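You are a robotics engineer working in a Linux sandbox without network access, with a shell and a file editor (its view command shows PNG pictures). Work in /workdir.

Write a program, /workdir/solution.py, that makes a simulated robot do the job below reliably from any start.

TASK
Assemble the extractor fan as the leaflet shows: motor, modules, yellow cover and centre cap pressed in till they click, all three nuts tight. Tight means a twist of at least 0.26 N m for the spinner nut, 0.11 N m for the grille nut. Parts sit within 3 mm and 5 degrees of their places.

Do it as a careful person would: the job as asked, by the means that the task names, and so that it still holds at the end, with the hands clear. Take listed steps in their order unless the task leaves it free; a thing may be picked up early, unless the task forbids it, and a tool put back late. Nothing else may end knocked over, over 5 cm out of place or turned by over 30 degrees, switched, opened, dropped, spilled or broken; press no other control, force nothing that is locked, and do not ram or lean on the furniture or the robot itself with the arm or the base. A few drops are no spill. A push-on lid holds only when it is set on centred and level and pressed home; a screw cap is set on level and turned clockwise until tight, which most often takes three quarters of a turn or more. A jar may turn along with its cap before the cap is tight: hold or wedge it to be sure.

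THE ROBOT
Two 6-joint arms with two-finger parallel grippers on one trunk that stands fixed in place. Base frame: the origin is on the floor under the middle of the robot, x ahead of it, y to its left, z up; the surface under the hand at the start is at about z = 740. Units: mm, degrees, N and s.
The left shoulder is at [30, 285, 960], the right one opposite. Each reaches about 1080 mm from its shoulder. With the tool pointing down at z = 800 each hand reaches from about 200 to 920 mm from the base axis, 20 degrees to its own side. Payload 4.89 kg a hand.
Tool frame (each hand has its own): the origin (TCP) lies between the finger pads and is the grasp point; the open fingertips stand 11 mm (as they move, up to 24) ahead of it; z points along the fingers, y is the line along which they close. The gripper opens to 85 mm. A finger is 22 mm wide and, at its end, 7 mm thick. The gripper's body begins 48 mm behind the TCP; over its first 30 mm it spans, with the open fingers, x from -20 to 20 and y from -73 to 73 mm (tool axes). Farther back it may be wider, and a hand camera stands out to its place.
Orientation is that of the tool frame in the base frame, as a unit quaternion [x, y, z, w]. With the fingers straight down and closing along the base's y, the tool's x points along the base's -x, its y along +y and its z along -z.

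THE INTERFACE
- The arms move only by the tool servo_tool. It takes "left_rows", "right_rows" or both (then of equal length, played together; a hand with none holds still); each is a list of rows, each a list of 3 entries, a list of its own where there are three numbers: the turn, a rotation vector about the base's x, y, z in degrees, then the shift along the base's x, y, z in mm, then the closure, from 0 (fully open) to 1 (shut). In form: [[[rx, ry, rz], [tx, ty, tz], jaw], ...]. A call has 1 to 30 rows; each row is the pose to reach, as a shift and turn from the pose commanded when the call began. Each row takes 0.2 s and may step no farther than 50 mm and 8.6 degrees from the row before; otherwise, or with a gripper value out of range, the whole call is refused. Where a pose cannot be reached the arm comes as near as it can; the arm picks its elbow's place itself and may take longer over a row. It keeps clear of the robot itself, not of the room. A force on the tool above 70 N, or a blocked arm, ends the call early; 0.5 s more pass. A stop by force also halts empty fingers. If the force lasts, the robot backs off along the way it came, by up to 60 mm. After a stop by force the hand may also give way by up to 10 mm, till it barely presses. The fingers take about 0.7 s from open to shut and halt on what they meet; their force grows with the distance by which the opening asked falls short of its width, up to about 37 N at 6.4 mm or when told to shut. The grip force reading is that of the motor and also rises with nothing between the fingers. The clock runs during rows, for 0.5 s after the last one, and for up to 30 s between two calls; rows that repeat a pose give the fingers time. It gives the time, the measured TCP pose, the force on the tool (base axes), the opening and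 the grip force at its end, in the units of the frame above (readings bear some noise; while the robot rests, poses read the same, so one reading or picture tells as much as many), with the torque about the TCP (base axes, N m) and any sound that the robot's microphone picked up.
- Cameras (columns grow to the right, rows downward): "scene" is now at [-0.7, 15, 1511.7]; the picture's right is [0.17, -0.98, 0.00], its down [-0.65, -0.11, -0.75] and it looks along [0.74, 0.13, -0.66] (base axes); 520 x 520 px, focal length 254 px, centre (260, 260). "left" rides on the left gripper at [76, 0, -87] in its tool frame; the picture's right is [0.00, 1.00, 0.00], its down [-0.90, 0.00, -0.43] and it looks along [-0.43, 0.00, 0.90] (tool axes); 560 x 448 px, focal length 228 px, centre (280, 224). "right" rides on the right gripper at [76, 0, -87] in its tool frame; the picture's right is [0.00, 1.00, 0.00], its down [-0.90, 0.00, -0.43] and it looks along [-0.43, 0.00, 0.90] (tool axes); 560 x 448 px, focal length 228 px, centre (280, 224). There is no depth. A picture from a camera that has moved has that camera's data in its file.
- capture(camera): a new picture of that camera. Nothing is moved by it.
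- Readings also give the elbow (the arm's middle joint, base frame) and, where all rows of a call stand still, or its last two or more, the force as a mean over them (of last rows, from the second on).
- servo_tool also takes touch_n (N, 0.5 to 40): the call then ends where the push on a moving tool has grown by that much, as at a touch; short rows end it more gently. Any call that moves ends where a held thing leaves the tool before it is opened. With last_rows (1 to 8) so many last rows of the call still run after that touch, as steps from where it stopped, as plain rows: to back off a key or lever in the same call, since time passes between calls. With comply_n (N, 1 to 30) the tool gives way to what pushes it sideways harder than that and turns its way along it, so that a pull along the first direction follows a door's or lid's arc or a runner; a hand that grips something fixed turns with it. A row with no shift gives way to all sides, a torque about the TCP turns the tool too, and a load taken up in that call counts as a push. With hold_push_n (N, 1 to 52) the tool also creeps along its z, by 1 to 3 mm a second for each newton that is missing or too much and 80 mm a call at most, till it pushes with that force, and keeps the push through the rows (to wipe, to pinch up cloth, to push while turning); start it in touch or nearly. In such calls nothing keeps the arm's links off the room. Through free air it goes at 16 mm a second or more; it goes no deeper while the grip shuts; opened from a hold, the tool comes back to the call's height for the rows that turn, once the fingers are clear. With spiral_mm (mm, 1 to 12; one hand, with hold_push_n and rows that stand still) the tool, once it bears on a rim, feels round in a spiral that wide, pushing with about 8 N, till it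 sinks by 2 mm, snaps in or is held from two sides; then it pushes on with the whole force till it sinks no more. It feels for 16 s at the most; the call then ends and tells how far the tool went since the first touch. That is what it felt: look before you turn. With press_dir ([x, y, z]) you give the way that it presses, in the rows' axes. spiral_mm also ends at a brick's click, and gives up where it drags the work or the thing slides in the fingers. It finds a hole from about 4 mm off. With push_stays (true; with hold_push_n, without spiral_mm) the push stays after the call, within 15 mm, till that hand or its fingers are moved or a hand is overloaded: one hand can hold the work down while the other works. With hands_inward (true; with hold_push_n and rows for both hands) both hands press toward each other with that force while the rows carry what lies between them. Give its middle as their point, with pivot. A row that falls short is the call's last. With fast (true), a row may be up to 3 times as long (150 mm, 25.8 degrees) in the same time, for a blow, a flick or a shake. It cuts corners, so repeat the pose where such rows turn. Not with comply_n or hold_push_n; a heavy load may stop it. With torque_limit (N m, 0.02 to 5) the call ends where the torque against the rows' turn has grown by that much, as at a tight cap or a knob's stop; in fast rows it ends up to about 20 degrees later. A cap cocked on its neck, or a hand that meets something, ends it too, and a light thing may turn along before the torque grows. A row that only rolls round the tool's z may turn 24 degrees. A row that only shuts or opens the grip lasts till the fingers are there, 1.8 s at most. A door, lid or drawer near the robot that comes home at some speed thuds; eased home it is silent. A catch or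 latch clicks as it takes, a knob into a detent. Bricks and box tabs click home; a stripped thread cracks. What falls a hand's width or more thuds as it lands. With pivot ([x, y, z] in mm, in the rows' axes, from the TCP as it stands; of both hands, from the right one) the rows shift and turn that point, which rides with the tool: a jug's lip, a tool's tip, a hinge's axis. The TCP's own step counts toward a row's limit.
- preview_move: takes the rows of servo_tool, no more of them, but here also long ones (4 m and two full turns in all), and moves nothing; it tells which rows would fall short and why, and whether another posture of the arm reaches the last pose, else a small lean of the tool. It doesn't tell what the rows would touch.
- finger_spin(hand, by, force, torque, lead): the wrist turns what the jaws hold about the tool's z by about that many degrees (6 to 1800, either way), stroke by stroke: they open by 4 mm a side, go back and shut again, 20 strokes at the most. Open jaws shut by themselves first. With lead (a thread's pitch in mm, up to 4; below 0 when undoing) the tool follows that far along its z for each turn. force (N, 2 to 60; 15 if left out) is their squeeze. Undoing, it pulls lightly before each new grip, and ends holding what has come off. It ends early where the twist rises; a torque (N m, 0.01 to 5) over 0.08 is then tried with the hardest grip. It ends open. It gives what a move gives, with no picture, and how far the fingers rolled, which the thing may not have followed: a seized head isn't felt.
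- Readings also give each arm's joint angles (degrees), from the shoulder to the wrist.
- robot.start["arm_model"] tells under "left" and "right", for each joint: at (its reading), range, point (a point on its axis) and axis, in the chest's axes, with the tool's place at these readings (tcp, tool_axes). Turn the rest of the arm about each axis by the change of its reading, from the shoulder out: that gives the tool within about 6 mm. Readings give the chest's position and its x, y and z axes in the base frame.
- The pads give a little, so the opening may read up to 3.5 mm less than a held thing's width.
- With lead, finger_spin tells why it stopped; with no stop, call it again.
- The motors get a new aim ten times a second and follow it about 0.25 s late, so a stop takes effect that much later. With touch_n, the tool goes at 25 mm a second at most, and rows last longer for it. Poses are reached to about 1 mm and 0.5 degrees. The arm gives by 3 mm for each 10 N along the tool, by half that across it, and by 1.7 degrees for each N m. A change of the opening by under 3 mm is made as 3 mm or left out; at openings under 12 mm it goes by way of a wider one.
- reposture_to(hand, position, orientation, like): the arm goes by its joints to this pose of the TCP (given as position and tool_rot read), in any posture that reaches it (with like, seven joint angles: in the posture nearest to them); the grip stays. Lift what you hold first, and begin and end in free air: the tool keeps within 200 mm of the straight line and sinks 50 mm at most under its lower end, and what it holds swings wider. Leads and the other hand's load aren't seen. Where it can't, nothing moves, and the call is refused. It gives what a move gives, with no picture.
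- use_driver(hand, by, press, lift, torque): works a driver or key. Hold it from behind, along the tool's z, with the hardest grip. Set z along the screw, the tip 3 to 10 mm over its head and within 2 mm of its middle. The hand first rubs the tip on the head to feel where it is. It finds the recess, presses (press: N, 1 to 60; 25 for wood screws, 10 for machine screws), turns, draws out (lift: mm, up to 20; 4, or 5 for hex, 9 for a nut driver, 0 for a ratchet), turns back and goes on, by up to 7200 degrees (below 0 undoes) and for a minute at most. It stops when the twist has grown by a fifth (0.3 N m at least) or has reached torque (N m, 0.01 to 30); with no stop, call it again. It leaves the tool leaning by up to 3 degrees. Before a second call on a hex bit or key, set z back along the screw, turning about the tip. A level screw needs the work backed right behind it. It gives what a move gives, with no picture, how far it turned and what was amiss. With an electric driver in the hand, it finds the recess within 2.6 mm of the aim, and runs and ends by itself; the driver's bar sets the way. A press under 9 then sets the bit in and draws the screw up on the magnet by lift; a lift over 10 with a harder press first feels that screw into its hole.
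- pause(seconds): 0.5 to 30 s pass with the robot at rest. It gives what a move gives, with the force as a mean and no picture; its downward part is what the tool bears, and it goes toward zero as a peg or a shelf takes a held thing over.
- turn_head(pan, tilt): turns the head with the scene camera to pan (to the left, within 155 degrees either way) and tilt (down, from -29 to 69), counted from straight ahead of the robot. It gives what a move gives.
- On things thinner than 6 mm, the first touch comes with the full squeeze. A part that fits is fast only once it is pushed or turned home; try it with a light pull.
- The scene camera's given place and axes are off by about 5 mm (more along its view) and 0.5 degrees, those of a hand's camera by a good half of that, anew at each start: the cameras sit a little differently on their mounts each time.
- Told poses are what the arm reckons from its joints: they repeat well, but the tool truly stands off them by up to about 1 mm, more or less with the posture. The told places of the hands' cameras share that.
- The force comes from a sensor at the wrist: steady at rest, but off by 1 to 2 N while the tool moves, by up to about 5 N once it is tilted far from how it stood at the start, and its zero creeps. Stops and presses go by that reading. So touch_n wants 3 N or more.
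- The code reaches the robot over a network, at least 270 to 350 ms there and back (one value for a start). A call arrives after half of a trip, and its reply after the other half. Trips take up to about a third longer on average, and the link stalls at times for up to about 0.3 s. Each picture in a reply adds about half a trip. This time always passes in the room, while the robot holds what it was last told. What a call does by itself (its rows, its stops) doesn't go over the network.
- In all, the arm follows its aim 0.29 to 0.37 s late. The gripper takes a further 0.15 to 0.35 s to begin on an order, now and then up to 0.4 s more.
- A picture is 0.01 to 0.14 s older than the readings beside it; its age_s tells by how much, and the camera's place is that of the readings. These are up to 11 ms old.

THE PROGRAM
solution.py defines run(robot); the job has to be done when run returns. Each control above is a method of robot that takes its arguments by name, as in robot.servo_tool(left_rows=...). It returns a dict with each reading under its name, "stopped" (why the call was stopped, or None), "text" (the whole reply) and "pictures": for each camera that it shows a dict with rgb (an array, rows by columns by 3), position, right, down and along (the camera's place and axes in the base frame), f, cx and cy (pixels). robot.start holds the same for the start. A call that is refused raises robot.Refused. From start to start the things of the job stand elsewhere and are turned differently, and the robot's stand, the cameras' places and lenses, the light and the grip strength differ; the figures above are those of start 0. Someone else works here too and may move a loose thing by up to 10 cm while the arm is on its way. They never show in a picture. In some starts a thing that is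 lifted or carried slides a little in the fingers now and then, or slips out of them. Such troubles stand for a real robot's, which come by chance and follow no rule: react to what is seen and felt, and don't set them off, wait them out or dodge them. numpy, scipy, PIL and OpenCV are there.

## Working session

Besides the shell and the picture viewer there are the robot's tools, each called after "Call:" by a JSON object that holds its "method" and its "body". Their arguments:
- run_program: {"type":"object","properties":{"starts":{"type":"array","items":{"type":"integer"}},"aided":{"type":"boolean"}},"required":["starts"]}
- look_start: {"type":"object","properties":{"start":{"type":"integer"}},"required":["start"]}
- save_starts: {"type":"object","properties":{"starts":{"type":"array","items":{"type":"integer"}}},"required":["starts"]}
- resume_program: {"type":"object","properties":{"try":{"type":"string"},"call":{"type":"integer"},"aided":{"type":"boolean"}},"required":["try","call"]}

Start 0 reads:
t: 0.0
left_position: [531.2, 179.9, 1051.3]
left_tool_rot: [0.0, 1.0, 0.0, 0.001]
left_ft_force: [0.0, 0.0, 0.0]
left_ft_torque: [0.0, 0.0, 0.0]
left_finger_gap: 85.3
left_finger_force: 0.1
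left_joint angles: [12.4, 4.1, 0.0, 99.3, 103.4, 90.0, 12.4]
left_elbow: [87.9, 407.0, 1383.9]
right_position: [622.6, -281.8, 1116.5]
right_tool_rot: [0.0, 1.0, 0.0, 0.0]
right_ft_force: [0.0, 0.0, 0.0]
right_ft_torque: [0.0, 0.0, 0.0]
right_finger_gap: 85.3
right_finger_force: 0.2
right_joint angles: [0.4, 9.8, 0.0, 83.2, 93.0, 90.0, 0.4]
right_elbow: [131.9, -412.0, 1379.0]
chest position: [0.2, -0.1, 960.2]
chest axes: [[1.0, 0.0, 0.0], [0.0, 1.0, 0.0], [0.0, 0.0, 1.0]]
head pan, tilt: [10.0, 41.6]
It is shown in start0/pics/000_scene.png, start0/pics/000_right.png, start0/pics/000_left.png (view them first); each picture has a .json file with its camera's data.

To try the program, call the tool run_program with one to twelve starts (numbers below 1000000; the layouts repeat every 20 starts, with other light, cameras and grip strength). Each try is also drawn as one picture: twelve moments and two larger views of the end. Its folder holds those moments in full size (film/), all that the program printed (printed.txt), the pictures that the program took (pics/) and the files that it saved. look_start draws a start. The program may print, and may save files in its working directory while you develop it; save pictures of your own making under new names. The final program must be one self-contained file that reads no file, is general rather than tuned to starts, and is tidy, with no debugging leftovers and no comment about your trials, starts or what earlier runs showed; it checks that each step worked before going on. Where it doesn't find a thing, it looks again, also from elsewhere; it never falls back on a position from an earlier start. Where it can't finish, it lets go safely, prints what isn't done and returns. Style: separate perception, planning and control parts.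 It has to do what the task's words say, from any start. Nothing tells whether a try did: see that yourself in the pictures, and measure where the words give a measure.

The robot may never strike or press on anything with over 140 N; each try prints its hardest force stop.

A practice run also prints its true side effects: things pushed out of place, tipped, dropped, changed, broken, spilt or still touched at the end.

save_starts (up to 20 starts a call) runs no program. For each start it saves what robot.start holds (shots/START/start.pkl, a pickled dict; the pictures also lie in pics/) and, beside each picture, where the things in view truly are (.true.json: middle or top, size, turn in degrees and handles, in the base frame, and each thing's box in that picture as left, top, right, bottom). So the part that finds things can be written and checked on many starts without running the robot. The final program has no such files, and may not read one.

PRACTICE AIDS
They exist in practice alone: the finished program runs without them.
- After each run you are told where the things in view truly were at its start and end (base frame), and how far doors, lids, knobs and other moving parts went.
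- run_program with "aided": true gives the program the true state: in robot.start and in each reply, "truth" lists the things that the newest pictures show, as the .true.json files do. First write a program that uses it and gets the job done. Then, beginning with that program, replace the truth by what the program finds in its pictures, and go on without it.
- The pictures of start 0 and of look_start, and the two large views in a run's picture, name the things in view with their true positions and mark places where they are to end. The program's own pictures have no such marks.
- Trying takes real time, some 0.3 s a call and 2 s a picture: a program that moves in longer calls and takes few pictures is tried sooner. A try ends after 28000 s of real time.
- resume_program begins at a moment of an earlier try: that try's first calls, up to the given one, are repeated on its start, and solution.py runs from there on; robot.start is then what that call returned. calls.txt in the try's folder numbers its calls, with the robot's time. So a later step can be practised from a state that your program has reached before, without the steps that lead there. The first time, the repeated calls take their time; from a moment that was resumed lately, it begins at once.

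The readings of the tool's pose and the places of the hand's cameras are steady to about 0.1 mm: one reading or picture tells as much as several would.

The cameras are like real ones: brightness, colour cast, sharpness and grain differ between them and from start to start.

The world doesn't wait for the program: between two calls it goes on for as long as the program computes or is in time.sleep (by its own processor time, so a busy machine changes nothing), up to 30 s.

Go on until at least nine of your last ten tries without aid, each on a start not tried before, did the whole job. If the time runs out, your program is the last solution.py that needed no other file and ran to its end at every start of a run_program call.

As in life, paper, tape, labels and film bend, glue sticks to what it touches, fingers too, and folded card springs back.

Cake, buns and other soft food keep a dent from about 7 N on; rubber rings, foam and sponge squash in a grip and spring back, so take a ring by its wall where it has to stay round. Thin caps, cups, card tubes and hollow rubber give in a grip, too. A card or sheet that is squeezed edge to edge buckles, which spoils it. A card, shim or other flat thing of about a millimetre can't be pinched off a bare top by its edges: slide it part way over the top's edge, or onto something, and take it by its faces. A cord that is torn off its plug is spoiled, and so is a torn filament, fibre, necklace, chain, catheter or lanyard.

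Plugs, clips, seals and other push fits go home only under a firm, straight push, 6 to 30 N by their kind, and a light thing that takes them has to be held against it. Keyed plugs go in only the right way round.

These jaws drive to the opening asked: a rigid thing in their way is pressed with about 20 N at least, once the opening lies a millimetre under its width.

```bash
cd /workdir; ls -laR . | head -50; cat start0/pics/*.json; nproc; free -g; python3 --version
```

```text
.:
total 16
drwxr-xr-x  4 agent agent 4096 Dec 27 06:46 .
drwxr-xr-x 22 root  root  4096 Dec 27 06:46 ..
drwxr-xr-x  2 agent agent 4096 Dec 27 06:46 pics
drwxr-xr-x  3 agent agent 4096 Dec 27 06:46 start0

./pics:
total 8
drwxr-xr-x 2 agent agent 4096 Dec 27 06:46 .
drwxr-xr-x 4 agent agent 4096 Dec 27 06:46 ..

./start0:
total 12
drwxr-xr-x 3 agent agent 4096 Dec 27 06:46 .
drwxr-xr-x 4 agent agent 4096 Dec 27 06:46 ..
drwxr-xr-x 2 agent agent 4096 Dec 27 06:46 pics

./start0/pics:
total 1184
drwxr-xr-x 2 agent agent   4096 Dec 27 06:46 .
drwxr-xr-x 3 agent agent   4096 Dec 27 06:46 ..
-rw-r--r-- 1 agent agent    194 Jan  1  1970 000_left.json
-rw-r--r-- 1 agent agent 383379 Jan  1  1970 000_left.png
-rw-r--r-- 1 agent agent    192 Jan  1  1970 000_right.json
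-rw-r--r-- 1 agent agent 350118 Jan  1  1970 000_right.png
-rw-r--r-- 1 agent agent    194 Jan  1  1970 000_scene.json
-rw-r--r-- 1 agent agent 451383 Jan  1  1970 000_scene.png
{"position": [455.3, 180.3, 1138.8], "right": [0.0007, 1.0, -0.0002], "down": [0.9021, -0.0006, 0.4315], "along": [0.4315, -0.0004, -0.9021], "f": 227.7, "cx": 280.0, "cy": 224.0, "age_s": 0.11}{"position": [546.5, -283.1, 1202.6], "right": [0.0007, 1.0, -0.0008], "down": [0.9029, -0.0004, 0.43], "along": [0.43, -0.0009, -0.9029], "f": 227.7, "cx": 280.0, "cy": 224.0, "age_s": 0.114}{"position": [-0.7, 15.0, 1511.7], "right": [0.1729, -0.9849, 0.0], "down": [-0.6536, -0.1148, -0.7481], "along": [0.7368, 0.1293, -0.6636], "f": 253.8, "cx": 260.0, "cy": 260.0, "age_s": 0.131}2
               total        used        free      shared  buff/cache   available
Mem:               3           0           3           0           0           3
Swap:              0           0           0
Python 3.13.15
```

View /workdir/start0/pics/000_scene.png

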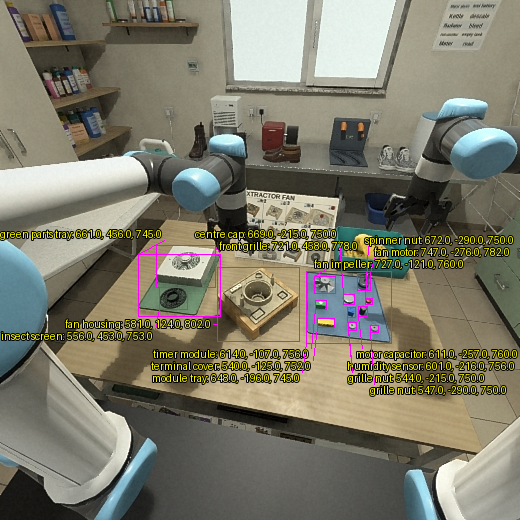

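View /workdir/start0/pics/000_right.png

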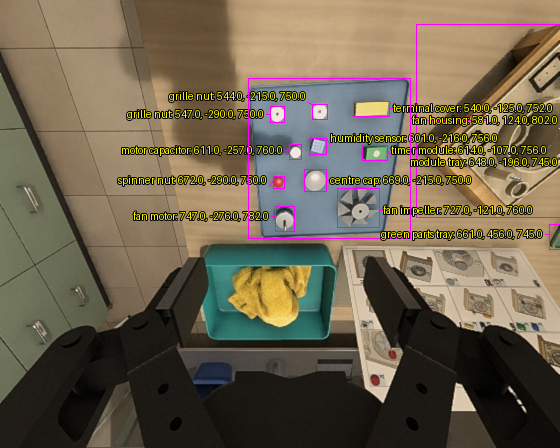

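View /workdir/start0/pics/000_left.png

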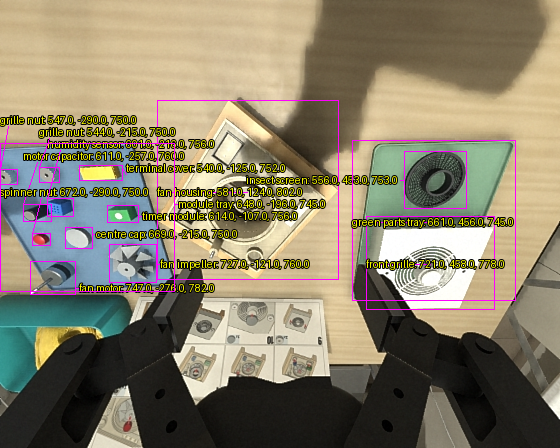

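Call:
{"method": "save_starts", "body": {"starts": [0,1,2,3,4,5,6,7,8,9,10,11,12,13,14,15,16,17,18,19]}}

```text
shots/0: start.pkl, pics/000_scene.true.json, pics/000_right.true.json, pics/000_left.true.json
shots/1: start.pkl, pics/000_scene.true.json, pics/000_right.true.json, pics/000_left.true.json
shots/2: start.pkl, pics/000_scene.true.json, pics/000_right.true.json, pics/000_left.true.json
shots/3: start.pkl, pics/000_scene.true.json, pics/000_right.true.json, pics/000_left.true.json
shots/4: start.pkl, pics/000_scene.true.json, pics/000_right.true.json, pics/000_left.true.json
shots/5: start.pkl, pics/000_scene.true.json, pics/000_right.true.json, pics/000_left.true.json
shots/6: start.pkl, pics/000_scene.true.json, pics/000_right.true.json, pics/000_left.true.json
shots/7: start.pkl, pics/000_scene.true.json, pics/000_right.true.json, pics/000_left.true.json
shots/8: start.pkl, pics/000_scene.true.json, pics/000_right.true.json, pics/000_left.true.json
shots/9: start.pkl, pics/000_scene.true.json, pics/000_right.true.json, pics/000_left.true.json
shots/10: start.pkl, pics/000_scene.true.json, pics/000_right.true.json, pics/000_left.true.json
shots/11: start.pkl, pics/000_scene.true.json, pics/000_right.true.json, pics/000_left.true.json
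shots/12: start.pkl, pics/000_scene.true.json, pics/000_right.true.json, pics/000_left.true.json
shots/13: start.pkl, pics/000_scene.true.json, pics/000_right.true.json, pics/000_left.true.json
shots/14: start.pkl, pics/000_scene.true.json, pics/000_right.true.json, pics/000_left.true.json
shots/15: start.pkl, pics/000_scene.true.json, pics/000_right.true.json, pics/000_left.true.json
shots/16: start.pkl, pics/000_scene.true.json, pics/000_right.true.json, pics/000_left.true.json
shots/17: start.pkl, pics/000_scene.true.json, pics/000_right.true.json, pics/000_left.true.json
shots/18: start.pkl, pics/000_scene.true.json, pics/000_right.true.json, pics/000_left.true.json
shots/19: start.pkl, pics/000_scene.true.json, pics/000_right.true.json, pics/000_left.true.json
```

```bash
cd /workdir; ls -la shots/0 shots/0/pics; cat shots/0/pics/000_scene.true.json; echo; python3 -c "
import pickle
d=pickle.load(open('shots/0/start.pkl','rb'))
for k,v in d.items():
    if k!='pictures': print(k, ':', v)
print(d['pictures'].keys())
"; pip list 2>/dev/null
```

```text
shots/0:
total 2280
drwxr-xr-x  3 agent agent    4096 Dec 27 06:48 .
drwxr-xr-x 22 agent agent    4096 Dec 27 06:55 ..
drwxr-xr-x  2 agent agent    4096 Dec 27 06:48 pics
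-rw-r--r--  1 agent agent 2321181 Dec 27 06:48 start.pkl

shots/0/pics:
total 1180
drwxr-xr-x 2 agent agent   4096 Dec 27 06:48 .
drwxr-xr-x 3 agent agent   4096 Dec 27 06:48 ..
-rw-r--r-- 1 agent agent    194 Jan  1  1970 000_left.json
-rw-r--r-- 1 agent agent 380875 Jan  1  1970 000_left.png
-rw-r--r-- 1 agent agent   2594 Jan  1  1970 000_left.true.json
-rw-r--r-- 1 agent agent    192 Jan  1  1970 000_right.json
-rw-r--r-- 1 agent agent 344774 Jan  1  1970 000_right.png
-rw-r--r-- 1 agent agent   2552 Jan  1  1970 000_right.true.json
-rw-r--r-- 1 agent agent    194 Jan  1  1970 000_scene.json
-rw-r--r-- 1 agent agent 446187 Jan  1  1970 000_scene.png
-rw-r--r-- 1 agent agent   2612 Jan  1  1970 000_scene.true.json
{"time_s": 0.0, "things": [{"name": "fan housing", "centre": [581.0, 124.0, 802.0], "size": [220.0, 200.0, 124.0], "yaw": -38.0, "tilt": 0, "foot_top_z": [740.0, 864.0], "box": [217, 267, 299, 341]}, {"name": "fan impeller", "centre": [727.0, -121.0, 760.0], "size": [85.0, 87.0, 32.0], "yaw": -87.0, "tilt": 0, "foot_top_z": [744.0, 776.0], "box": [314, 276, 335, 293]}, {"name": "motor capacitor", "centre": [611.0, -257.0, 760.0], "size": [22.0, 22.0, 32.0], "yaw": -87.0, "tilt": 0, "foot_top_z": [744.0, 776.0], "box": [358, 306, 367, 316]}, {"name": "insect screen", "centre": [556.0, 453.0, 753.0], "size": [99.0, 99.0, 19.0], "yaw": -88.0, "tilt": 0, "foot_top_z": [744.0, 763.0], "box": [159, 287, 187, 309]}, {"name": "front grille", "centre": [721.0, 458.0, 778.0], "size": [188.0, 188.0, 68.0], "yaw": -88.0, "tilt": 0, "foot_top_z": [744.0, 812.0], "box": [156, 245, 215, 287]}, {"name": "fan motor", "centre": [747.0, -276.0, 782.0], "size": [40.0, 40.0, 76.0], "yaw": -87.0, "tilt": 0, "foot_top_z": [744.0, 820.0], "box": [357, 273, 370, 290]}, {"name": "spinner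 nut", "centre": [672.0, -290.0, 750.0], "size": [22.0, 22.0, 13.0], "yaw": -87.0, "tilt": 0, "foot_top_z": [744.0, 757.0], "box": [365, 298, 372, 304]}, {"name": "timer module", "centre": [614.0, -107.0, 756.0], "size": [36.0, 22.0, 24.0], "yaw": -87.0, "tilt": 0, "foot_top_z": [744.0, 768.0], "box": [315, 300, 326, 309]}, {"name": "humidity sensor", "centre": [601.0, -216.0, 756.0], "size": [22.0, 22.0, 24.0], "yaw": 77.0, "tilt": 0, "foot_top_z": [744.0, 768.0], "box": [347, 307, 355, 317]}, {"name": "terminal cover", "centre": [540.0, -125.0, 752.0], "size": [55.0, 21.0, 17.0], "yaw": -87.0, "tilt": 0, "foot_top_z": [744.0, 761.0], "box": [317, 318, 334, 327]}, {"name": "grille nut", "centre": [544.0, -215.0, 750.0], "size": [23.0, 23.0, 13.0], "yaw": -87.0, "tilt": 0, "foot_top_z": [744.0, 757.0], "box": [348, 322, 356, 330]}, {"name": "grille nut", "centre": [547.0, -290.0, 750.0], "size": [23.0, 23.0, 13.0], "yaw": -87.0, "tilt": 0, "foot_top_z": [744.0, 757.0], "box": [370, 325, 378, 332]}, {"name": "centre cap", "centre": [669.0, -215.0, 750.0], "size": [42.0, 42.0, 12.0], "yaw": -87.0, "tilt": 0, "foot_top_z": [744.0, 756.0], "box": [343, 294, 354, 304]}, {"name": "module tray", "centre": [648.0, -196.0, 745.0], "size": [280.0, 300.0, 11.0], "yaw": -87.0, "tilt": 0, "foot_top_z": [740.0, 751.0], "box": [306, 271, 391, 343]}, {"name": "green parts tray", "centre": [661.0, 456.0, 745.0], "size": [230.0, 340.0, 11.0], "yaw": -88.0, "tilt": 0, "foot_top_z": [740.0, 751.0], "box": [138, 254, 220, 316]}]}
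stopped : None
text : t: 0.0
left_position: [531.2, 179.9, 1051.3]
left_tool_rot: [0.0, 1.0, 0.0, 0.001]
left_ft_force: [0.0, 0.0, 0.0]
left_ft_torque: [0.0, 0.0, 0.0]
left_finger_gap: 85.3
left_finger_force: 0.1
left_joint angles: [12.4, 4.1, 0.0, 99.3, 103.4, 90.0, 12.4]
left_elbow: [87.9, 407.0, 1383.9]
right_position: [622.6, -281.8, 1116.5]
right_tool_rot: [0.0, 1.0, 0.0, 0.0]
right_ft_force: [0.0, 0.0, 0.0]
right_ft_torque: [0.0, 0.0, 0.0]
right_finger_gap: 85.3
right_finger_force: 0.2
right_joint angles: [0.4, 9.8, 0.0, 83.2, 93.0, 90.0, 0.4]
right_elbow: [131.9, -412.0, 1379.0]
chest position: [0.2, -0.1, 960.2]
chest axes: [[1.0, 0.0, 0.0], [0.0, 1.0, 0.0], [0.0, 0.0, 1.0]]
head pan, tilt: [10.0, 41.6]
t : 0.0
left_position : [531.2, 179.9, 1051.3]
left_tool_rot : [0.0, 1.0, 0.0, 0.001]
left_ft_force : [0.0, 0.0, 0.0]
left_ft_torque : [0.0, 0.0, 0.0]
left_finger_gap : 85.3
left_finger_force : 0.1
left_joint angles : [12.4, 4.1, 0.0, 99.3, 103.4, 90.0, 12.4]
left_elbow : [87.9, 407.0, 1383.9]
right_position : [622.6, -281.8, 1116.5]
right_tool_rot : [0.0, 1.0, 0.0, 0.0]
right_ft_force : [0.0, 0.0, 0.0]
right_ft_torque : [0.0, 0.0, 0.0]
right_finger_gap : 85.3
right_finger_force : 0.2
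right_joint angles : [0.4, 9.8, 0.0, 83.2, 93.0, 90.0, 0.4]
right_elbow : [131.9, -412.0, 1379.0]
chest position : [0.2, -0.1, 960.2]
chest axes : [[1.0, 0.0, 0.0], [0.0, 1.0, 0.0], [0.0, 0.0, 1.0]]
head pan, tilt : [10.0, 41.6]
arm_model : {'left': {'at': [12.37, 4.07, 0.0, 99.31, 103.44, 90.03, 12.37], 'range': [[-170.0, 170.0], [-95.0, 112.0], [0.0, 0.0], [2.0, 164.0], [-66.0, 273.0], [-170.0, 170.0], [-175.0, 175.0]], 'point': [[60.0, 420.0, 0.0], [30.4, 285.2, 0.0], [30.4, 285.2, 0.0], [88.0, 406.7, 423.9], [460.5, 325.0, 333.2], [433.3, 200.9, 333.2], [531.1, 179.6, 233.3]], 'axis': [[0.0, 0.0, -1.0], [0.2142, 0.9768, 0.0], [0.0, 0.0, 0.0], [0.2142, 0.9768, 0.0], [-0.2142, -0.9768, 0.0], [0.9768, -0.2142, 0.001], [-0.0011, -0.0004, 1.0]], 'slides': [False, False, False, False, False, False, False], 'tcp': [531.2, 179.6, 91.3], 'tool_axes': [[-1.0, 0.0, -0.0011], [0.0, 1.0, 0.0004], [0.0011, 0.0004, -1.0]]}, 'right': {'at': [0.43, 9.78, 0.0, 83.19, 92.96, 90.01, 0.43], 'range': [[-170.0, 170.0], [-95.0, 112.0], [0.0, 0.0], [2.0, 164.0], [-66.0, 273.0], [-170.0, 170.0], [-175.0, 175.0]], 'point': [[60.0, -420.0, 0.0], [59.0, -282.0, 0.0], [59.0, -282.0, 0.0], [132.1, -412.5, 418.8], [523.6, -409.5, 398.5], [522.6, -282.5, 398.5], [622.6, -281.8, 298.5]], 'axis': [[0.0, 0.0, 1.0], [-0.0075, 1.0, 0.0], [0.0, 0.0, 0.0], [-0.0075, 1.0, 0.0], [0.0075, -1.0, 0.0], [-1.0, -0.0075, 0.0003], [-0.0003, -0.0002, -1.0]], 'slides': [False, False, False, False, False, False, False], 'tcp': [622.6, -281.8, 156.4], 'tool_axes': [[-1.0, 0.0, 0.0003], [0.0, 1.0, -0.0002], [-0.0003, -0.0002, -1.0]]}}
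dict_keys(['scene', 'right', 'left'])
```

```bash
cd /workdir; mkdir -p tools tmp; cat > tools/summ.py <<'E'
import json,pickle
for s in range(20):
    t={}
    L=[]
    for c in ['scene','left','right']:
        for th in json.load(open(f'shots/{s}/pics/000_{c}.true.json'))['things']:
            k=(th['name'],tuple(th['centre']))
            t[k]=th
    d=pickle.load(open(f'shots/{s}/start.pkl','rb'))
    print('--',s,d['left_position'],d['right_position'],d['head pan, tilt'],d['chest position'], d['pictures']['left']['f'], d['pictures']['right']['f'])
    print('   '+'; '.join(f"{th['name'].split()[-1] if 'tray' not in th['name'] else th['name']} {[int(x) for x in th['centre']]} {int(th['yaw'])}" for k,th in sorted(t.items())))
E
python3 tools/summ.py
python3 -c "
from PIL import Image
W=Image.new('RGB',(5*400,4*300))
for s in range(20):
    im=Image.open(f'shots/{s}/pics/000_scene.png').crop((60,140,460,440))
    W.paste(im,((s%5)*400,(s//5)*300))
W.save('tmp/all.png')
"
```

```text
-- 0 [531.2, 179.9, 1051.3] [622.6, -281.8, 1116.5] [10.0, 41.6] [0.2, -0.1, 960.2] 227.7 227.7
   cap [669, -215, 750] -87; housing [581, 124, 802] -38; impeller [727, -121, 760] -87; motor [747, -276, 782] -87; grille [721, 458, 778] -88; green parts tray [661, 456, 745] -88; nut [544, -215, 750] -87; nut [547, -290, 750] -87; sensor [601, -216, 756] 77; screen [556, 453, 753] -88; module tray [648, -196, 745] -87; capacitor [611, -257, 760] -87; nut [672, -290, 750] -87; cover [540, -125, 752] -87; module [614, -107, 756] -87
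-- 1 [541.2, 146.0, 1056.4] [665.3, -246.3, 1077.8] [4.9, 46.9] [0.1, -0.1, 960.1] 227.7 227.7
   cap [769, -255, 750] -88; housing [669, 61, 802] 9; impeller [827, -161, 760] -88; motor [847, -317, 782] -88; grille [848, 401, 778] -100; nut [644, -255, 750] -88; nut [647, -330, 750] -88; sensor [705, -212, 756] -88; screen [686, 429, 753] -100; module tray [748, -236, 745] -88; capacitor [711, -297, 760] -88; nut [772, -330, 750] -88; cover [640, -165, 752] -88; module [715, -147, 756] -88
-- 2 [540.6, 148.6, 1043.5] [664.4, -410.5, 1033.3] [2.3, 49.2] [0.1, -0.1, 960.0] 227.7 227.7Traceback (most recent call last):
  File "/workdir/tools/summ.py", line 11, in <module>
    print('   '+'; '.join(f"{th['name'].split()[-1] if 'tray' not in th['name'] else th['name']} {[int(x) for x in th['centre']]} {int(th['yaw'])}" for k,th in sorted(t.items())))
                ~~~~~~~~~^^^^^^^^^^^^^^^^^^^^^^^^^^^^^^^^^^^^^^^^^^^^^^^^^^^^^^^^^^^^^^^^^^^^^^^^^^^^^^^^^^^^^^^^^^^^^^^^^^^^^^^^^^^^^^^^^^^^^^^^^^^^^^^^^^^^^^^^^^^^^^^^^^^^^^^^^
  File "/workdir/tools/summ.py", line 11, in <genexpr>
    print('   '+'; '.join(f"{th['name'].split()[-1] if 'tray' not in th['name'] else th['name']} {[int(x) for x in th['centre']]} {int(th['yaw'])}" for k,th in sorted(t.items())))
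                                                                                                                                       ~~^^^^^^^
KeyError: 'yaw'
```

View /workdir/tmp/all.png

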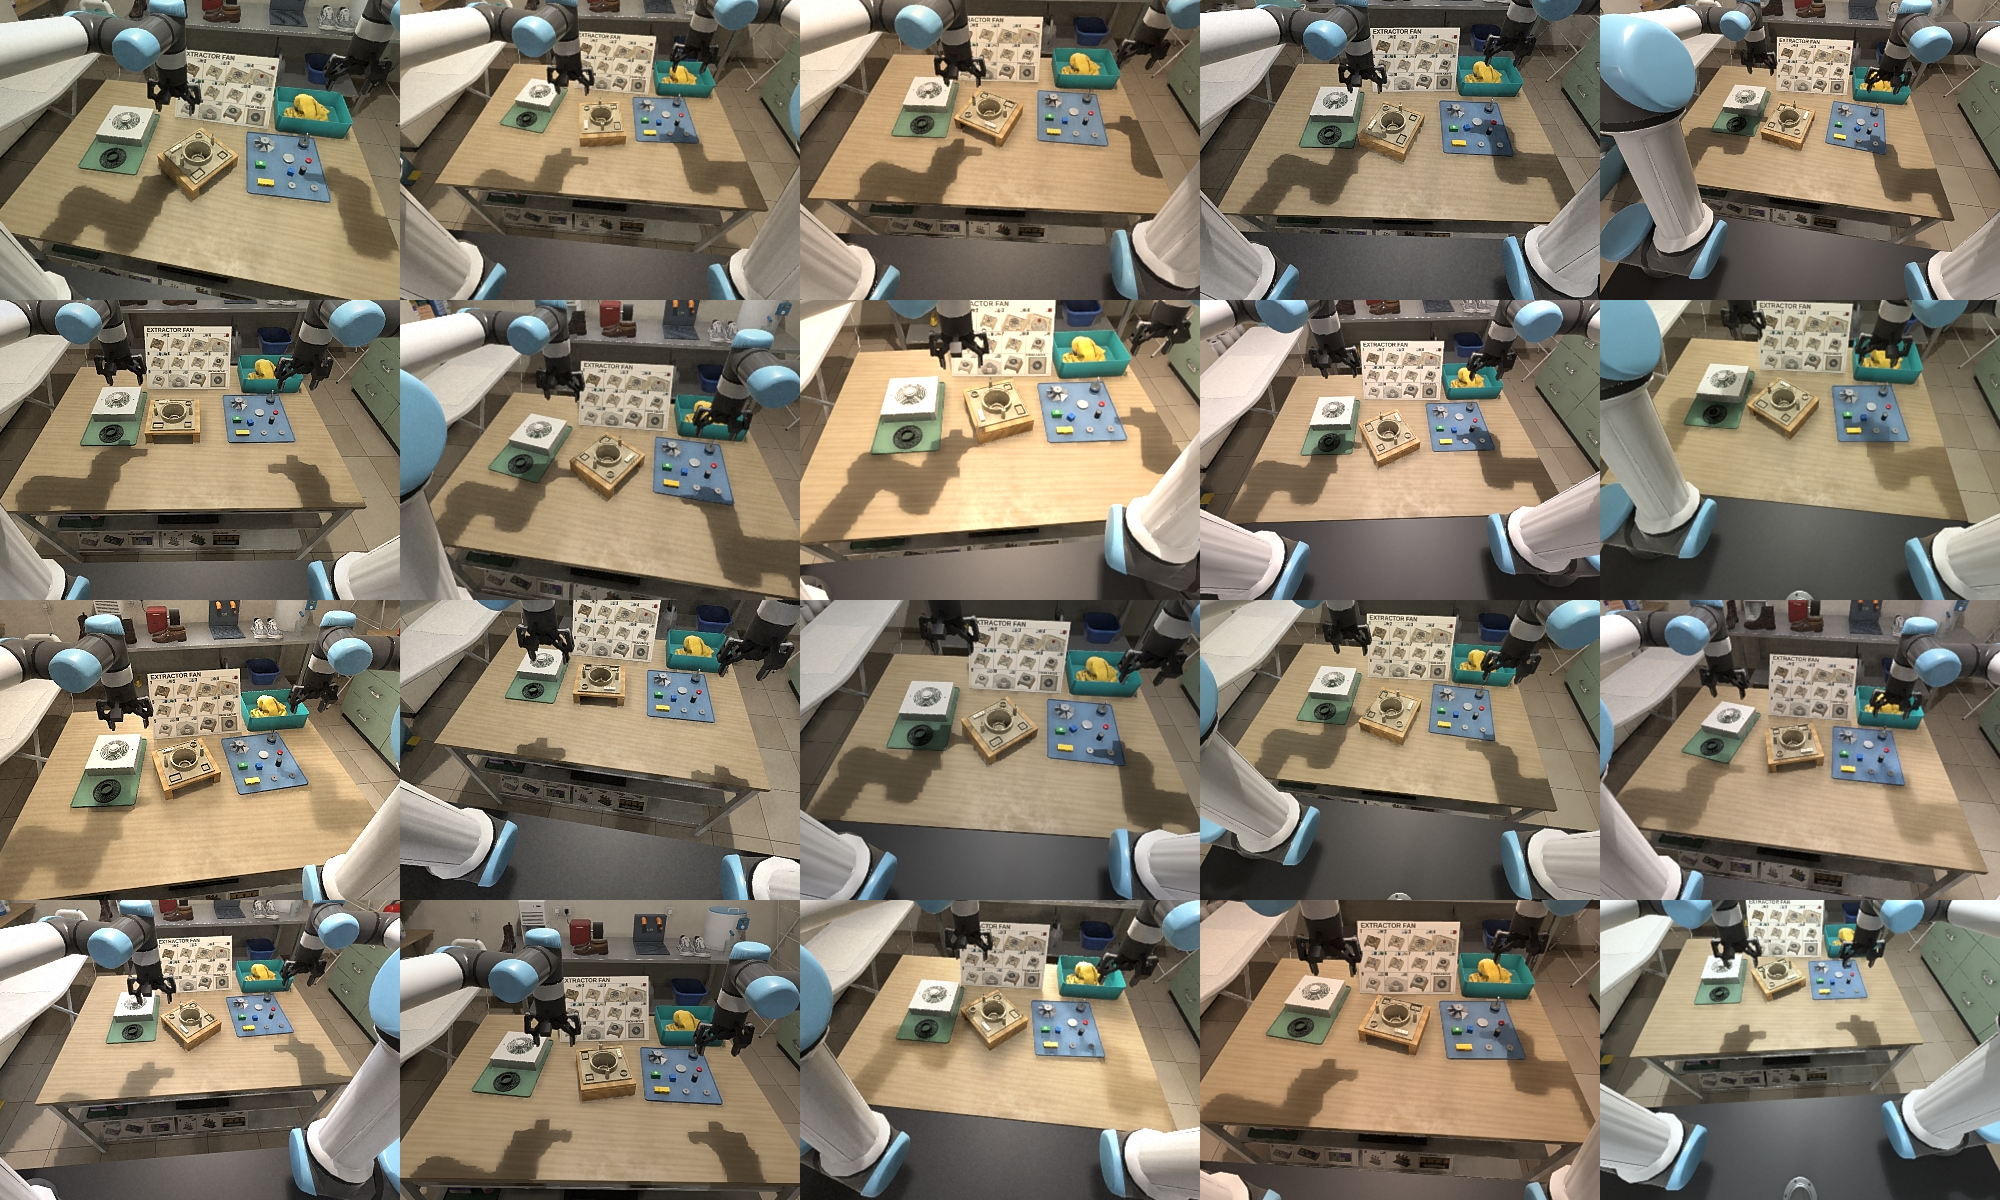

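```bash
cd /workdir; cat > tools/summ.py <<'E'
import json,pickle,numpy as np
for s in range(20):
    t={}
    for c in ['scene','left','right']:
        for th in json.load(open(f'shots/{s}/pics/000_{c}.true.json'))['things']:
            if 'yaw' not in th: print('   ??',c,th); continue
            k=(th['name'],tuple(th['centre']))
            t[k]=th
    d=pickle.load(open(f'shots/{s}/start.pkl','rb'))
    print('--',s,d['left_position'],d['right_position'],d['head pan, tilt'], d['pictures']['scene']['f'],d['pictures']['scene']['position'])
    g=lambda n:[th for k,th in sorted(t.items()) if k[0]==n]
    out=[]
    for n in ['fan housing','module tray','green parts tray','front grille','insect screen']:
        for th in g(n): out.append(f"{n} {[int(x) for x in th['centre']]} {int(th['yaw'])}")
    print('   ','; '.join(out))
    tr=g('module tray')[0]; a=np.radians(tr['yaw']); R=np.array([[np.cos(a),np.sin(a)],[-np.sin(a),np.cos(a)]])
    out=[]
    for n in ['fan motor','fan impeller','spinner nut','centre cap','motor capacitor','humidity sensor','timer module','terminal cover','grille nut']:
        for th in g(n): out.append(f"{n.split()[-1][:4]} {np.round(R@(np.array(th['centre'][:2])-tr['centre'][:2])).astype(int).tolist()} {int(th['yaw']-tr['yaw'])}")
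    print('   ','; '.join(out))
E
python3 tools/summ.py
```

```text
-- 0 [531.2, 179.9, 1051.3] [622.6, -281.8, 1116.5] [10.0, 41.6] 253.8 [-7.0000e-01  1.5000e+01  1.5117e+03]
    fan housing [581, 124, 802] -38; module tray [648, -196, 745] -87; green parts tray [661, 456, 745] -88; front grille [721, 458, 778] -88; insect screen [556, 453, 753] -88
    moto [85, 95] 0; impe [-71, 83] 0; nut [95, 19] 0; cap [20, 20] 0; capa [59, -40] 0; sens [18, -48] 164; modu [-91, -29] 0; cove [-77, -104] 0; nut [14, -105] 0; nut [89, -106] 0
-- 1 [541.2, 146.0, 1056.4] [665.3, -246.3, 1077.8] [4.9, 46.9] 212.2 [  -4.2    7.  1503.7]
    fan housing [669, 61, 802] 9; module tray [748, -236, 745] -88; front grille [848, 401, 778] -100; insect screen [686, 429, 753] -100
    moto [84, 96] 0; impe [-72, 82] 0; nut [95, 21] 0; cap [20, 20] 0; capa [60, -39] 0; sens [-25, -42] 0; modu [-90, -30] 0; cove [-75, -105] 0; nut [15, -105] 0; nut [90, -104] 0
   ?? scene {'name': 'yellow t-shirt', 'centre': [983.0, -356.0, 776.0], 'corners': [[882.0, -305.0, 748.0], [1031.0, -473.0, 752.0], [1083.0, -391.0, 746.0], [912.0, -256.0, 748.0]], 'top_z': 855.0, 'own_corners': [[904.0, -360.0, 745.0], [976.0, -352.0, 745.0], [1032.0, -454.0, 745.0], [928.0, -279.0, 745.0]], 'lies_open': 0.21, 'neck': [1067.0, -379.0, 749.0], 'box': [322, 193, 360, 215]}
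   ?? left {'name': 'yellow t-shirt', 'centre': [983.0, -356.0, 776.0], 'corners': [[882.0, -305.0, 748.0], [1031.0, -473.0, 752.0], [1083.0, -391.0, 746.0], [912.0, -256.0, 748.0]], 'top_z': 855.0, 'own_corners': [[904.0, -360.0, 745.0], [976.0, -352.0, 745.0], [1032.0, -454.0, 745.0], [928.0, -279.0, 745.0]], 'lies_open': 0.21, 'neck': [1067.0, -379.0, 749.0]}
   ?? right {'name': 'yellow t-shirt', 'centre': [983.0, -356.0, 776.0], 'corners': [[882.0, -305.0, 748.0], [1031.0, -473.0, 752.0], [1083.0, -391.0, 746.0], [912.0, -256.0, 748.0]], 'top_z': 855.0, 'own_corners': [[904.0, -360.0, 745.0], [976.0, -352.0, 745.0], [1032.0, -454.0, 745.0], [928.0, -279.0, 745.0]], 'lies_open': 0.21, 'neck': [1067.0, -379.0, 749.0], 'box': [252, 302, 349, 368]}
-- 2 [540.6, 148.6, 1043.5] [664.4, -410.5, 1033.3] [2.3, 49.2] 231.2 [  -6.     3.2 1500.5]
    fan housing [650, 84, 802] 65; module tray [690, -263, 745] -93; green parts tray [715, 370, 745] -90; front grille [775, 370, 778] -90; insect screen [610, 370, 753] -90
    moto [85, 95] 0; impe [-71, 82] 0; nut [95, 20] 0; cap [20, 20] 0; capa [60, -40] 0; sens [-25, -41] 0; modu [-91, -30] 0; cove [-76, -104] 0; nut [90, -105] 0; nut [14, -104] 0
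   ?? scene {'name': 'yellow t-shirt', 'centre': [933.0, -405.0, 776.0], 'corners': [[832.0, -355.0, 748.0], [981.0, -523.0, 752.0], [1033.0, -440.0, 746.0], [862.0, -306.0, 748.0]], 'top_z': 855.0, 'own_corners': [[854.0, -410.0, 745.0], [926.0, -402.0, 745.0], [983.0, -504.0, 745.0], [878.0, -329.0, 745.0]], 'lies_open': 0.21, 'neck': [1017.0, -428.0, 749.0], 'box': [325, 201, 362, 223]}
   ?? left {'name': 'yellow t-shirt', 'centre': [933.0, -405.0, 776.0], 'corners': [[832.0, -355.0, 748.0], [981.0, -523.0, 752.0], [1033.0, -440.0, 746.0], [862.0, -306.0, 748.0]], 'top_z': 855.0, 'own_corners': [[854.0, -410.0, 745.0], [926.0, -402.0, 745.0], [983.0, -504.0, 745.0], [878.0, -329.0, 745.0]], 'lies_open': 0.21, 'neck': [1017.0, -428.0, 749.0], 'box': [0, 337, 47, 390]}
   ?? right {'name': 'yellow t-shirt', 'centre': [933.0, -405.0, 776.0], 'corners': [[832.0, -355.0, 748.0], [981.0, -523.0, 752.0], [1033.0, -440.0, 746.0], [862.0, -306.0, 748.0]], 'top_z': 855.0, 'own_corners': [[854.0, -410.0, 745.0], [926.0, -402.0, 745.0], [983.0, -504.0, 745.0], [878.0, -329.0, 745.0]], 'lies_open': 0.21, 'neck': [1017.0, -428.0, 749.0], 'box': [192, 282, 280, 346]}
-- 3 [544.5, 133.2, 1018.6] [625.9, -314.0, 1074.9] [1.5, 49.3] 220.9 [  -6.1    2.2 1500.5]
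    fan housing [580, 50, 802] -24; module tray [628, -301, 745] -92; green parts tray [665, 320, 745] -90; front grille [725, 320, 778] -90; insect screen [560, 320, 753] -90
    moto [85, 95] 0; impe [-71, 83] 0; nut [95, 20] 0; cap [20, 21] 0; capa [60, -40] 0; sens [-31, -23] 13; modu [-90, -30] 0; cove [-74, -105] 0; nut [91, -105] 0; nut [16, -105] 0
-- 4 [682.7, 277.1, 1024.1] [604.6, -209.2, 1039.4] [7.9, 47.4] 195.1 [  -5.1   11.2 1503.1]
    fan housing [622, 154, 802] 168; module tray [686, -181, 745] -96; green parts tray [712, 429, 745] -90; front grille [772, 428, 778] -90; insect screen [607, 429, 753] -90
    moto [85, 95] 0; impe [-71, 82] 0; nut [95, 20] 0; cap [20, 20] 0; capa [60, -40] 0; sens [4, -36] -44; modu [-90, -30] 0; cove [-75, -104] 0; nut [89, -105] 0; nut [15, -105] 0
-- 5 [610.0, 229.9, 1053.4] [547.7, -290.6, 1076.8] [-0.4, 45.5] 236.7 [-2.6000e+00 -6.0000e-01  1.5058e+03]
    fan housing [711, 104, 802] -90; module tray [753, -261, 745] -90; green parts tray [765, 370, 745] -90; front grille [825, 370, 778] -90; insect screen [660, 370, 753] -90
    moto [85, 95] 0; impe [-72, 82] 0; nut [95, 20] 0; cap [20, 20] 0; capa [60, -40] 0; sens [-34, -48] 18; modu [-90, -30] 0; cove [-75, -105] 0; nut [90, -105] 0; nut [15, -105] 0
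-- 6 [629.2, 222.8, 1078.9] [580.0, -245.9, 1023.0] [7.9, 39.3] 244.8 [1.4000e+00 1.2100e+01 1.5151e+03]
    fan housing [647, 76, 802] 146; module tray [693, -248, 745] -93; green parts tray [718, 410, 745] -100; front grille [777, 399, 778] -100; insect screen [615, 428, 753] -100
    moto [86, 95] 0; impe [-70, 82] 0; nut [95, 19] 0; cap [20, 20] 0; capa [60, -40] 0; sens [-25, -41] 0; modu [-90, -30] 0; cove [-76, -104] 0; nut [90, -105] 0; nut [15, -105] 0
   ?? scene {'name': 'yellow t-shirt', 'centre': [933.0, -455.0, 776.0], 'corners': [[832.0, -405.0, 748.0], [981.0, -573.0, 752.0], [1033.0, -490.0, 746.0], [862.0, -356.0, 748.0]], 'top_z': 855.0, 'own_corners': [[854.0, -460.0, 745.0], [926.0, -452.0, 745.0], [983.0, -554.0, 745.0], [878.0, -379.0, 745.0]], 'lies_open': 0.21, 'neck': [1017.0, -478.0, 749.0], 'box': [323, 177, 366, 202]}
   ?? left {'name': 'yellow t-shirt', 'centre': [933.0, -455.0, 776.0], 'corners': [[832.0, -405.0, 748.0], [981.0, -573.0, 752.0], [1033.0, -490.0, 746.0], [862.0, -356.0, 748.0]], 'top_z': 855.0, 'own_corners': [[854.0, -460.0, 745.0], [926.0, -452.0, 745.0], [983.0, -554.0, 745.0], [878.0, -379.0, 745.0]], 'lies_open': 0.21, 'neck': [1017.0, -478.0, 749.0], 'box': [25, 316, 92, 369]}
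   ?? right {'name': 'yellow t-shirt', 'centre': [933.0, -455.0, 776.0], 'corners': [[832.0, -405.0, 748.0], [981.0, -573.0, 752.0], [1033.0, -490.0, 746.0], [862.0, -356.0, 748.0]], 'top_z': 855.0, 'own_corners': [[854.0, -460.0, 745.0], [926.0, -452.0, 745.0], [983.0, -554.0, 745.0], [878.0, -379.0, 745.0]], 'lies_open': 0.21, 'neck': [1017.0, -478.0, 749.0], 'box': [245, 304, 340, 364]}
-- 7 [558.4, 48.9, 1053.5] [604.2, -491.5, 1033.6] [-4.2, 51.0] 264.7 [  -8.    -5.6 1498. ]
    fan housing [643, -47, 802] 14; module tray [645, -359, 745] -92; green parts tray [665, 270, 745] -90; front grille [725, 270, 778] -90; insect screen [560, 270, 753] -90
    moto [85, 94] 0; impe [-72, 82] 0; nut [94, 19] 0; cap [19, 20] 0; capa [59, -41] 0; sens [-41, -48] 128; modu [-90, -30] 0; cove [-75, -106] 0; nut [90, -106] 0; nut [15, -106] 0
-- 8 [529.3, 184.2, 1107.6] [547.0, -311.8, 1067.4] [-1.4, 49.7] 194.8 [  -6.5   -1.9 1499.8]
    fan housing [518, 44, 802] -154; module tray [595, -290, 745] -90; green parts tray [615, 320, 745] -90; front grille [675, 320, 778] -90; insect screen [510, 320, 753] -90
    moto [85, 95] 0; impe [-71, 82] 0; nut [95, 20] 0; cap [21, 46] 136; capa [60, -40] 0; sens [-25, -42] 0; modu [-90, -30] 0; cove [-75, -105] 0; nut [90, -105] 0; nut [15, -105] 0
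-- 9 [666.2, 263.2, 1027.0] [533.2, -172.5, 1050.6] [5.6, 54.5] 221.3 [ -11.7    7.3 1493.4]
    fan housing [562, 131, 802] -120; module tray [589, -222, 745] -84; green parts tray [615, 420, 745] -90; front grille [675, 420, 778] -90; insect screen [510, 420, 753] -90
    moto [84, 96] 0; impe [-72, 83] 0; nut [95, 20] 0; cap [20, 20] 0; capa [60, -40] 0; sens [-25, -42] 0; modu [-91, -30] 0; cove [-75, -105] 0; nut [15, -104] 0; nut [90, -105] 0
   ?? scene {'name': 'yellow t-shirt', 'centre': [933.0, -456.0, 776.0], 'corners': [[832.0, -405.0, 748.0], [981.0, -573.0, 752.0], [1033.0, -491.0, 746.0], [862.0, -356.0, 748.0]], 'top_z': 855.0, 'own_corners': [[854.0, -460.0, 745.0], [926.0, -452.0, 745.0], [982.0, -554.0, 745.0], [878.0, -379.0, 745.0]], 'lies_open': 0.21, 'neck': [1017.0, -479.0, 749.0], 'box': [310, 235, 348, 258]}
   ?? left {'name': 'yellow t-shirt', 'centre': [933.0, -456.0, 776.0], 'corners': [[832.0, -405.0, 748.0], [981.0, -573.0, 752.0], [1033.0, -491.0, 746.0], [862.0, -356.0, 748.0]], 'top_z': 855.0, 'own_corners': [[854.0, -460.0, 745.0], [926.0, -452.0, 745.0], [982.0, -554.0, 745.0], [878.0, -379.0, 745.0]], 'lies_open': 0.21, 'neck': [1017.0, -479.0, 749.0], 'box': [0, 315, 56, 371]}
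   ?? right {'name': 'yellow t-shirt', 'centre': [933.0, -456.0, 776.0], 'corners': [[832.0, -405.0, 748.0], [981.0, -573.0, 752.0], [1033.0, -491.0, 746.0], [862.0, -356.0, 748.0]], 'top_z': 855.0, 'own_corners': [[854.0, -460.0, 745.0], [926.0, -452.0, 745.0], [982.0, -554.0, 745.0], [878.0, -379.0, 745.0]], 'lies_open': 0.21, 'neck': [1017.0, -479.0, 749.0], 'box': [216, 308, 305, 369]}
-- 10 [541.2, 145.1, 1068.8] [583.7, -418.9, 1047.2] [-5.5, 39.1] 237.8 [   2.    -8.5 1515.5]
    fan housing [619, -7, 802] -74; module tray [642, -329, 745] -87; green parts tray [660, 284, 745] -94; front grille [720, 280, 778] -94; insect screen [555, 291, 753] -94
    moto [84, 96] 0; impe [-72, 82] 0; nut [94, 21] 0; cap [19, 21] 0; capa [60, -39] 0; sens [-25, -42] 0; modu [-90, -30] 0; cove [-75, -105] 0; nut [16, -104] 0; nut [91, -104] 0
-- 11 [506.3, 241.5, 1098.9] [494.6, -263.6, 1118.2] [9.2, 51.4] 234.2 [  -9.1   12.5 1497.6]
    fan housing [774, 136, 802] 94; front grille [875, 440, 778] -90; insect screen [710, 439, 753] -90Traceback (most recent call last):
  File "/workdir/tools/summ.py", line 16, in <module>
    tr=g('module tray')[0]; a=np.radians(tr['yaw']); R=np.array([[np.cos(a),np.sin(a)],[-np.sin(a),np.cos(a)]])
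       ~~~~~~~~~~~~~~~~^^^
IndexError: list index out of range
```

```bash
cd /workdir; python3 - <<'E'
import re
s=open('tools/summ.py').read()
s=s.replace("print('   ??',c,th); continue","continue").replace("range(20)","range(11,20)").replace("    tr=g('module tray')[0];","    if not g('module tray'): print([(k,th['yaw']) for k,th in t.items()]); continue\n    tr=g('module tray')[0];")
exec(s)
E
python3 -c "
from PIL import Image
Image.open('/workdir/shots/0/pics/000_right.png').crop((330,230,560,420)).resize((1380,1140),Image.LANCZOS).save('/workdir/tmp/a.png')"
```

```text
-- 11 [506.3, 241.5, 1098.9] [494.6, -263.6, 1118.2] [9.2, 51.4] 234.2 [  -9.1   12.5 1497.6]
    fan housing [774, 136, 802] 94; front grille [875, 440, 778] -90; insect screen [710, 439, 753] -90
[(('fan housing', (774.0, 136.0, 802.0)), 94.0), (('fan impeller', (872.0, -146.0, 760.0)), -89.0), (('motor capacitor', (753.0, -280.0, 760.0)), -89.0), (('insect screen', (710.0, 439.0, 753.0)), -90.0), (('front grille', (875.0, 440.0, 778.0)), -90.0), (('fan motor', (889.0, -302.0, 782.0)), -89.0), (('spinner nut', (814.0, -313.0, 750.0)), -89.0), (('timer module', (760.0, -130.0, 756.0)), -89.0), (('humidity sensor', (749.0, -195.0, 756.0)), -89.0), (('terminal cover', (685.0, -146.0, 752.0)), -89.0), (('grille nut', (687.0, -236.0, 750.0)), -89.0), (('grille nut', (689.0, -311.0, 750.0)), -89.0), (('centre cap', (812.0, -238.0, 750.0)), -89.0)]
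-- 12 [536.6, 162.0, 1122.4] [505.0, -349.7, 1068.6] [3.8, 51.4] 232.9 [  -8.3    5.1 1497.5]
    fan housing [541, 37, 802] -52; module tray [578, -295, 745] -94; green parts tray [613, 346, 745] -89; front grille [673, 346, 778] -89; insect screen [508, 344, 753] -89
    moto [85, 95] 0; impe [-72, 81] 0; nut [95, 21] 0; cap [20, 20] 0; capa [61, -40] 0; sens [-39, -14] 127; modu [-90, -30] 0; cove [-74, -105] 0; nut [91, -105] 0; nut [15, -105] 0
-- 13 [573.3, 237.6, 1074.4] [504.1, -245.0, 1062.5] [6.7, 52.8] 208.6 [ -10.     9.  1495.7]
    fan housing [558, 108, 802] 163; module tray [641, -205, 745] -93; green parts tray [665, 420, 745] -90; front grille [725, 420, 778] -90; insect screen [560, 420, 753] -90
    moto [85, 95] 0; impe [-71, 81] 0; nut [95, 20] 0; cap [31, 20] 230; capa [60, -40] 0; sens [-25, -42] 0; modu [-90, -31] 0; cove [-75, -105] 0; nut [91, -105] 0; nut [16, -105] 0
-- 14 [590.9, 313.1, 1076.7] [614.3, -213.5, 1026.5] [6.8, 41.2] 232.8 [2.0000e-01 1.0200e+01 1.5121e+03]
    fan housing [669, 118, 802] 107; module tray [695, -190, 745] -90; green parts tray [749, 457, 745] -100; front grille [808, 446, 778] -100; insect screen [646, 475, 753] -100
    moto [85, 95] 0; impe [-71, 82] 0; nut [95, 20] 0; cap [20, 44] 206; capa [60, -40] 0; sens [-25, -42] 0; modu [-90, -30] 0; cove [-75, -105] 0; nut [90, -105] 0; nut [15, -105] 0
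-- 15 [550.9, 102.0, 1061.2] [621.4, -410.7, 1051.2] [-4.1, 44.9] 211.5 [  -2.2   -6.  1506.8]
    fan housing [723, -13, 802] 35; module tray [792, -362, 745] -88; green parts tray [815, 270, 745] -90; front grille [875, 270, 778] -90; insect screen [710, 270, 753] -90
    moto [85, 95] 0; impe [-71, 83] 0; nut [96, 21] 0; cap [21, 42] -42; capa [61, -39] 0; sens [-24, -41] 0; modu [-90, -30] 0; cove [-75, -104] 0; nut [15, -105] 0; nut [90, -104] 0
-- 16 [583.0, 131.8, 1067.5] [579.9, -318.2, 1043.3] [0.2, 33.9] 265.5 [5.5000e+00 3.0000e-01 1.5235e+03]
    fan housing [776, -7, 802] -170; module tray [797, -304, 745] -93; front grille [902, 353, 778] -96; insect screen [738, 370, 753] -96
    moto [85, 96] 0; impe [-71, 82] 0; nut [95, 20] 0; cap [20, 20] 0; capa [60, -40] 0; sens [-25, -41] 0; modu [-90, -30] 0; cove [-75, -104] 0; nut [91, -104] 0; nut [15, -104] 0
-- 17 [586.2, 155.9, 1076.6] [517.6, -301.8, 1069.2] [6.1, 51.2] 213.4 [  -8.3    8.3 1497.8]
    fan housing [578, 83, 802] 42; module tray [585, -230, 745] -87; green parts tray [615, 370, 745] -90; front grille [675, 370, 778] -90; insect screen [510, 370, 753] -90
    moto [85, 96] 0; impe [-72, 81] 0; nut [95, 20] 0; cap [36, 16] 67; capa [61, -40] 0; sens [-36, -31] 167; modu [-90, -31] 0; cove [-74, -106] 0; nut [17, -105] 0; nut [92, -105] 0
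-- 18 [525.2, 195.9, 1114.1] [678.4, -295.1, 1060.7] [3.0, 46.2] 260.9 [  -3.4    4.3 1504.8]
    fan housing [675, 55, 802] 75; module tray [695, -266, 745] -87; front grille [818, 401, 778] -98; insect screen [655, 425, 753] -98
    moto [85, 96] 0; impe [-72, 83] 0; nut [95, 20] 0; cap [20, 20] 0; capa [60, -39] 0; sens [-38, -21] 164; modu [-91, -29] 0; cove [-76, -104] 0; nut [15, -105] 0; nut [90, -105] 0
-- 19 [536.6, 163.2, 1061.0] [553.5, -239.3, 1029.1] [-2.8, 54.2] 198.7 [ -11.1   -3.6 1493.7]
    fan housing [784, 69, 802] 117; module tray [795, -240, 745] -90; front grille [875, 370, 778] -90; insect screen [710, 370, 753] -90
    moto [85, 95] 0; impe [-71, 82] 0; nut [95, 20] 0; cap [20, 20] 0; capa [60, -40] 0; sens [-25, -42] 0; modu [-90, -30] 0; cove [-75, -105] 0; nut [90, -105] 0; nut [15, -105] 0
```

Call:
{"method": "look_start", "body": {"start": 5}}

```text
t: 0.0
left_position: [610.0, 229.9, 1053.4]
left_tool_rot: [0.0, 1.0, 0.0, 0.0]
left_ft_force: [0.0, 0.0, 0.0]
left_ft_torque: [0.0, 0.0, 0.0]
left_finger_gap: 85.3
left_finger_force: 0.1
left_joint angles: [5.8, 11.2, 0.0, 90.8, 102.0, 90.0, 5.8]
left_elbow: [142.0, 404.9, 1377.2]
right_position: [547.7, -290.6, 1076.8]
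right_tool_rot: [0.0, 1.0, 0.0, 0.0]
right_ft_force: [0.0, 0.0, 0.0]
right_ft_torque: [0.0, 0.0, 0.0]
right_finger_gap: 85.3
right_finger_force: 0.0
right_joint angles: [-0.5, 0.0, 0.0, 99.7, 99.7, 90.0, -0.5]
right_elbow: [60.1, -413.0, 1384.9]
chest position: [0.1, 0.1, 960.1]
chest axes: [[1.0, 0.0, 0.0], [0.0, 1.0, 0.0], [0.0, 0.0, 1.0]]
head pan, tilt: [-0.4, 45.5]
pictures: runs/002_start5/pics/000_scene.png, runs/002_start5/pics/000_right.png, runs/002_start5/pics/000_left.png
```

```bash
cd /workdir; cat > tools/up.py <<'E'
import sys
from PIL import Image
# up.py in out scale [l t r b]
im=Image.open(sys.argv[1]); s=float(sys.argv[3])
if len(sys.argv)>4: im=im.crop(tuple(int(x) for x in sys.argv[4:8]))
im.resize((int(im.width*s),int(im.height*s)),Image.LANCZOS).save(sys.argv[2])
E
python3 tools/up.py runs/002_start5/pics/000_left.png tmp/a.png 2.5; ls runs runs/*
```

```text
runs:
002_start5

runs/002_start5:
pics
```

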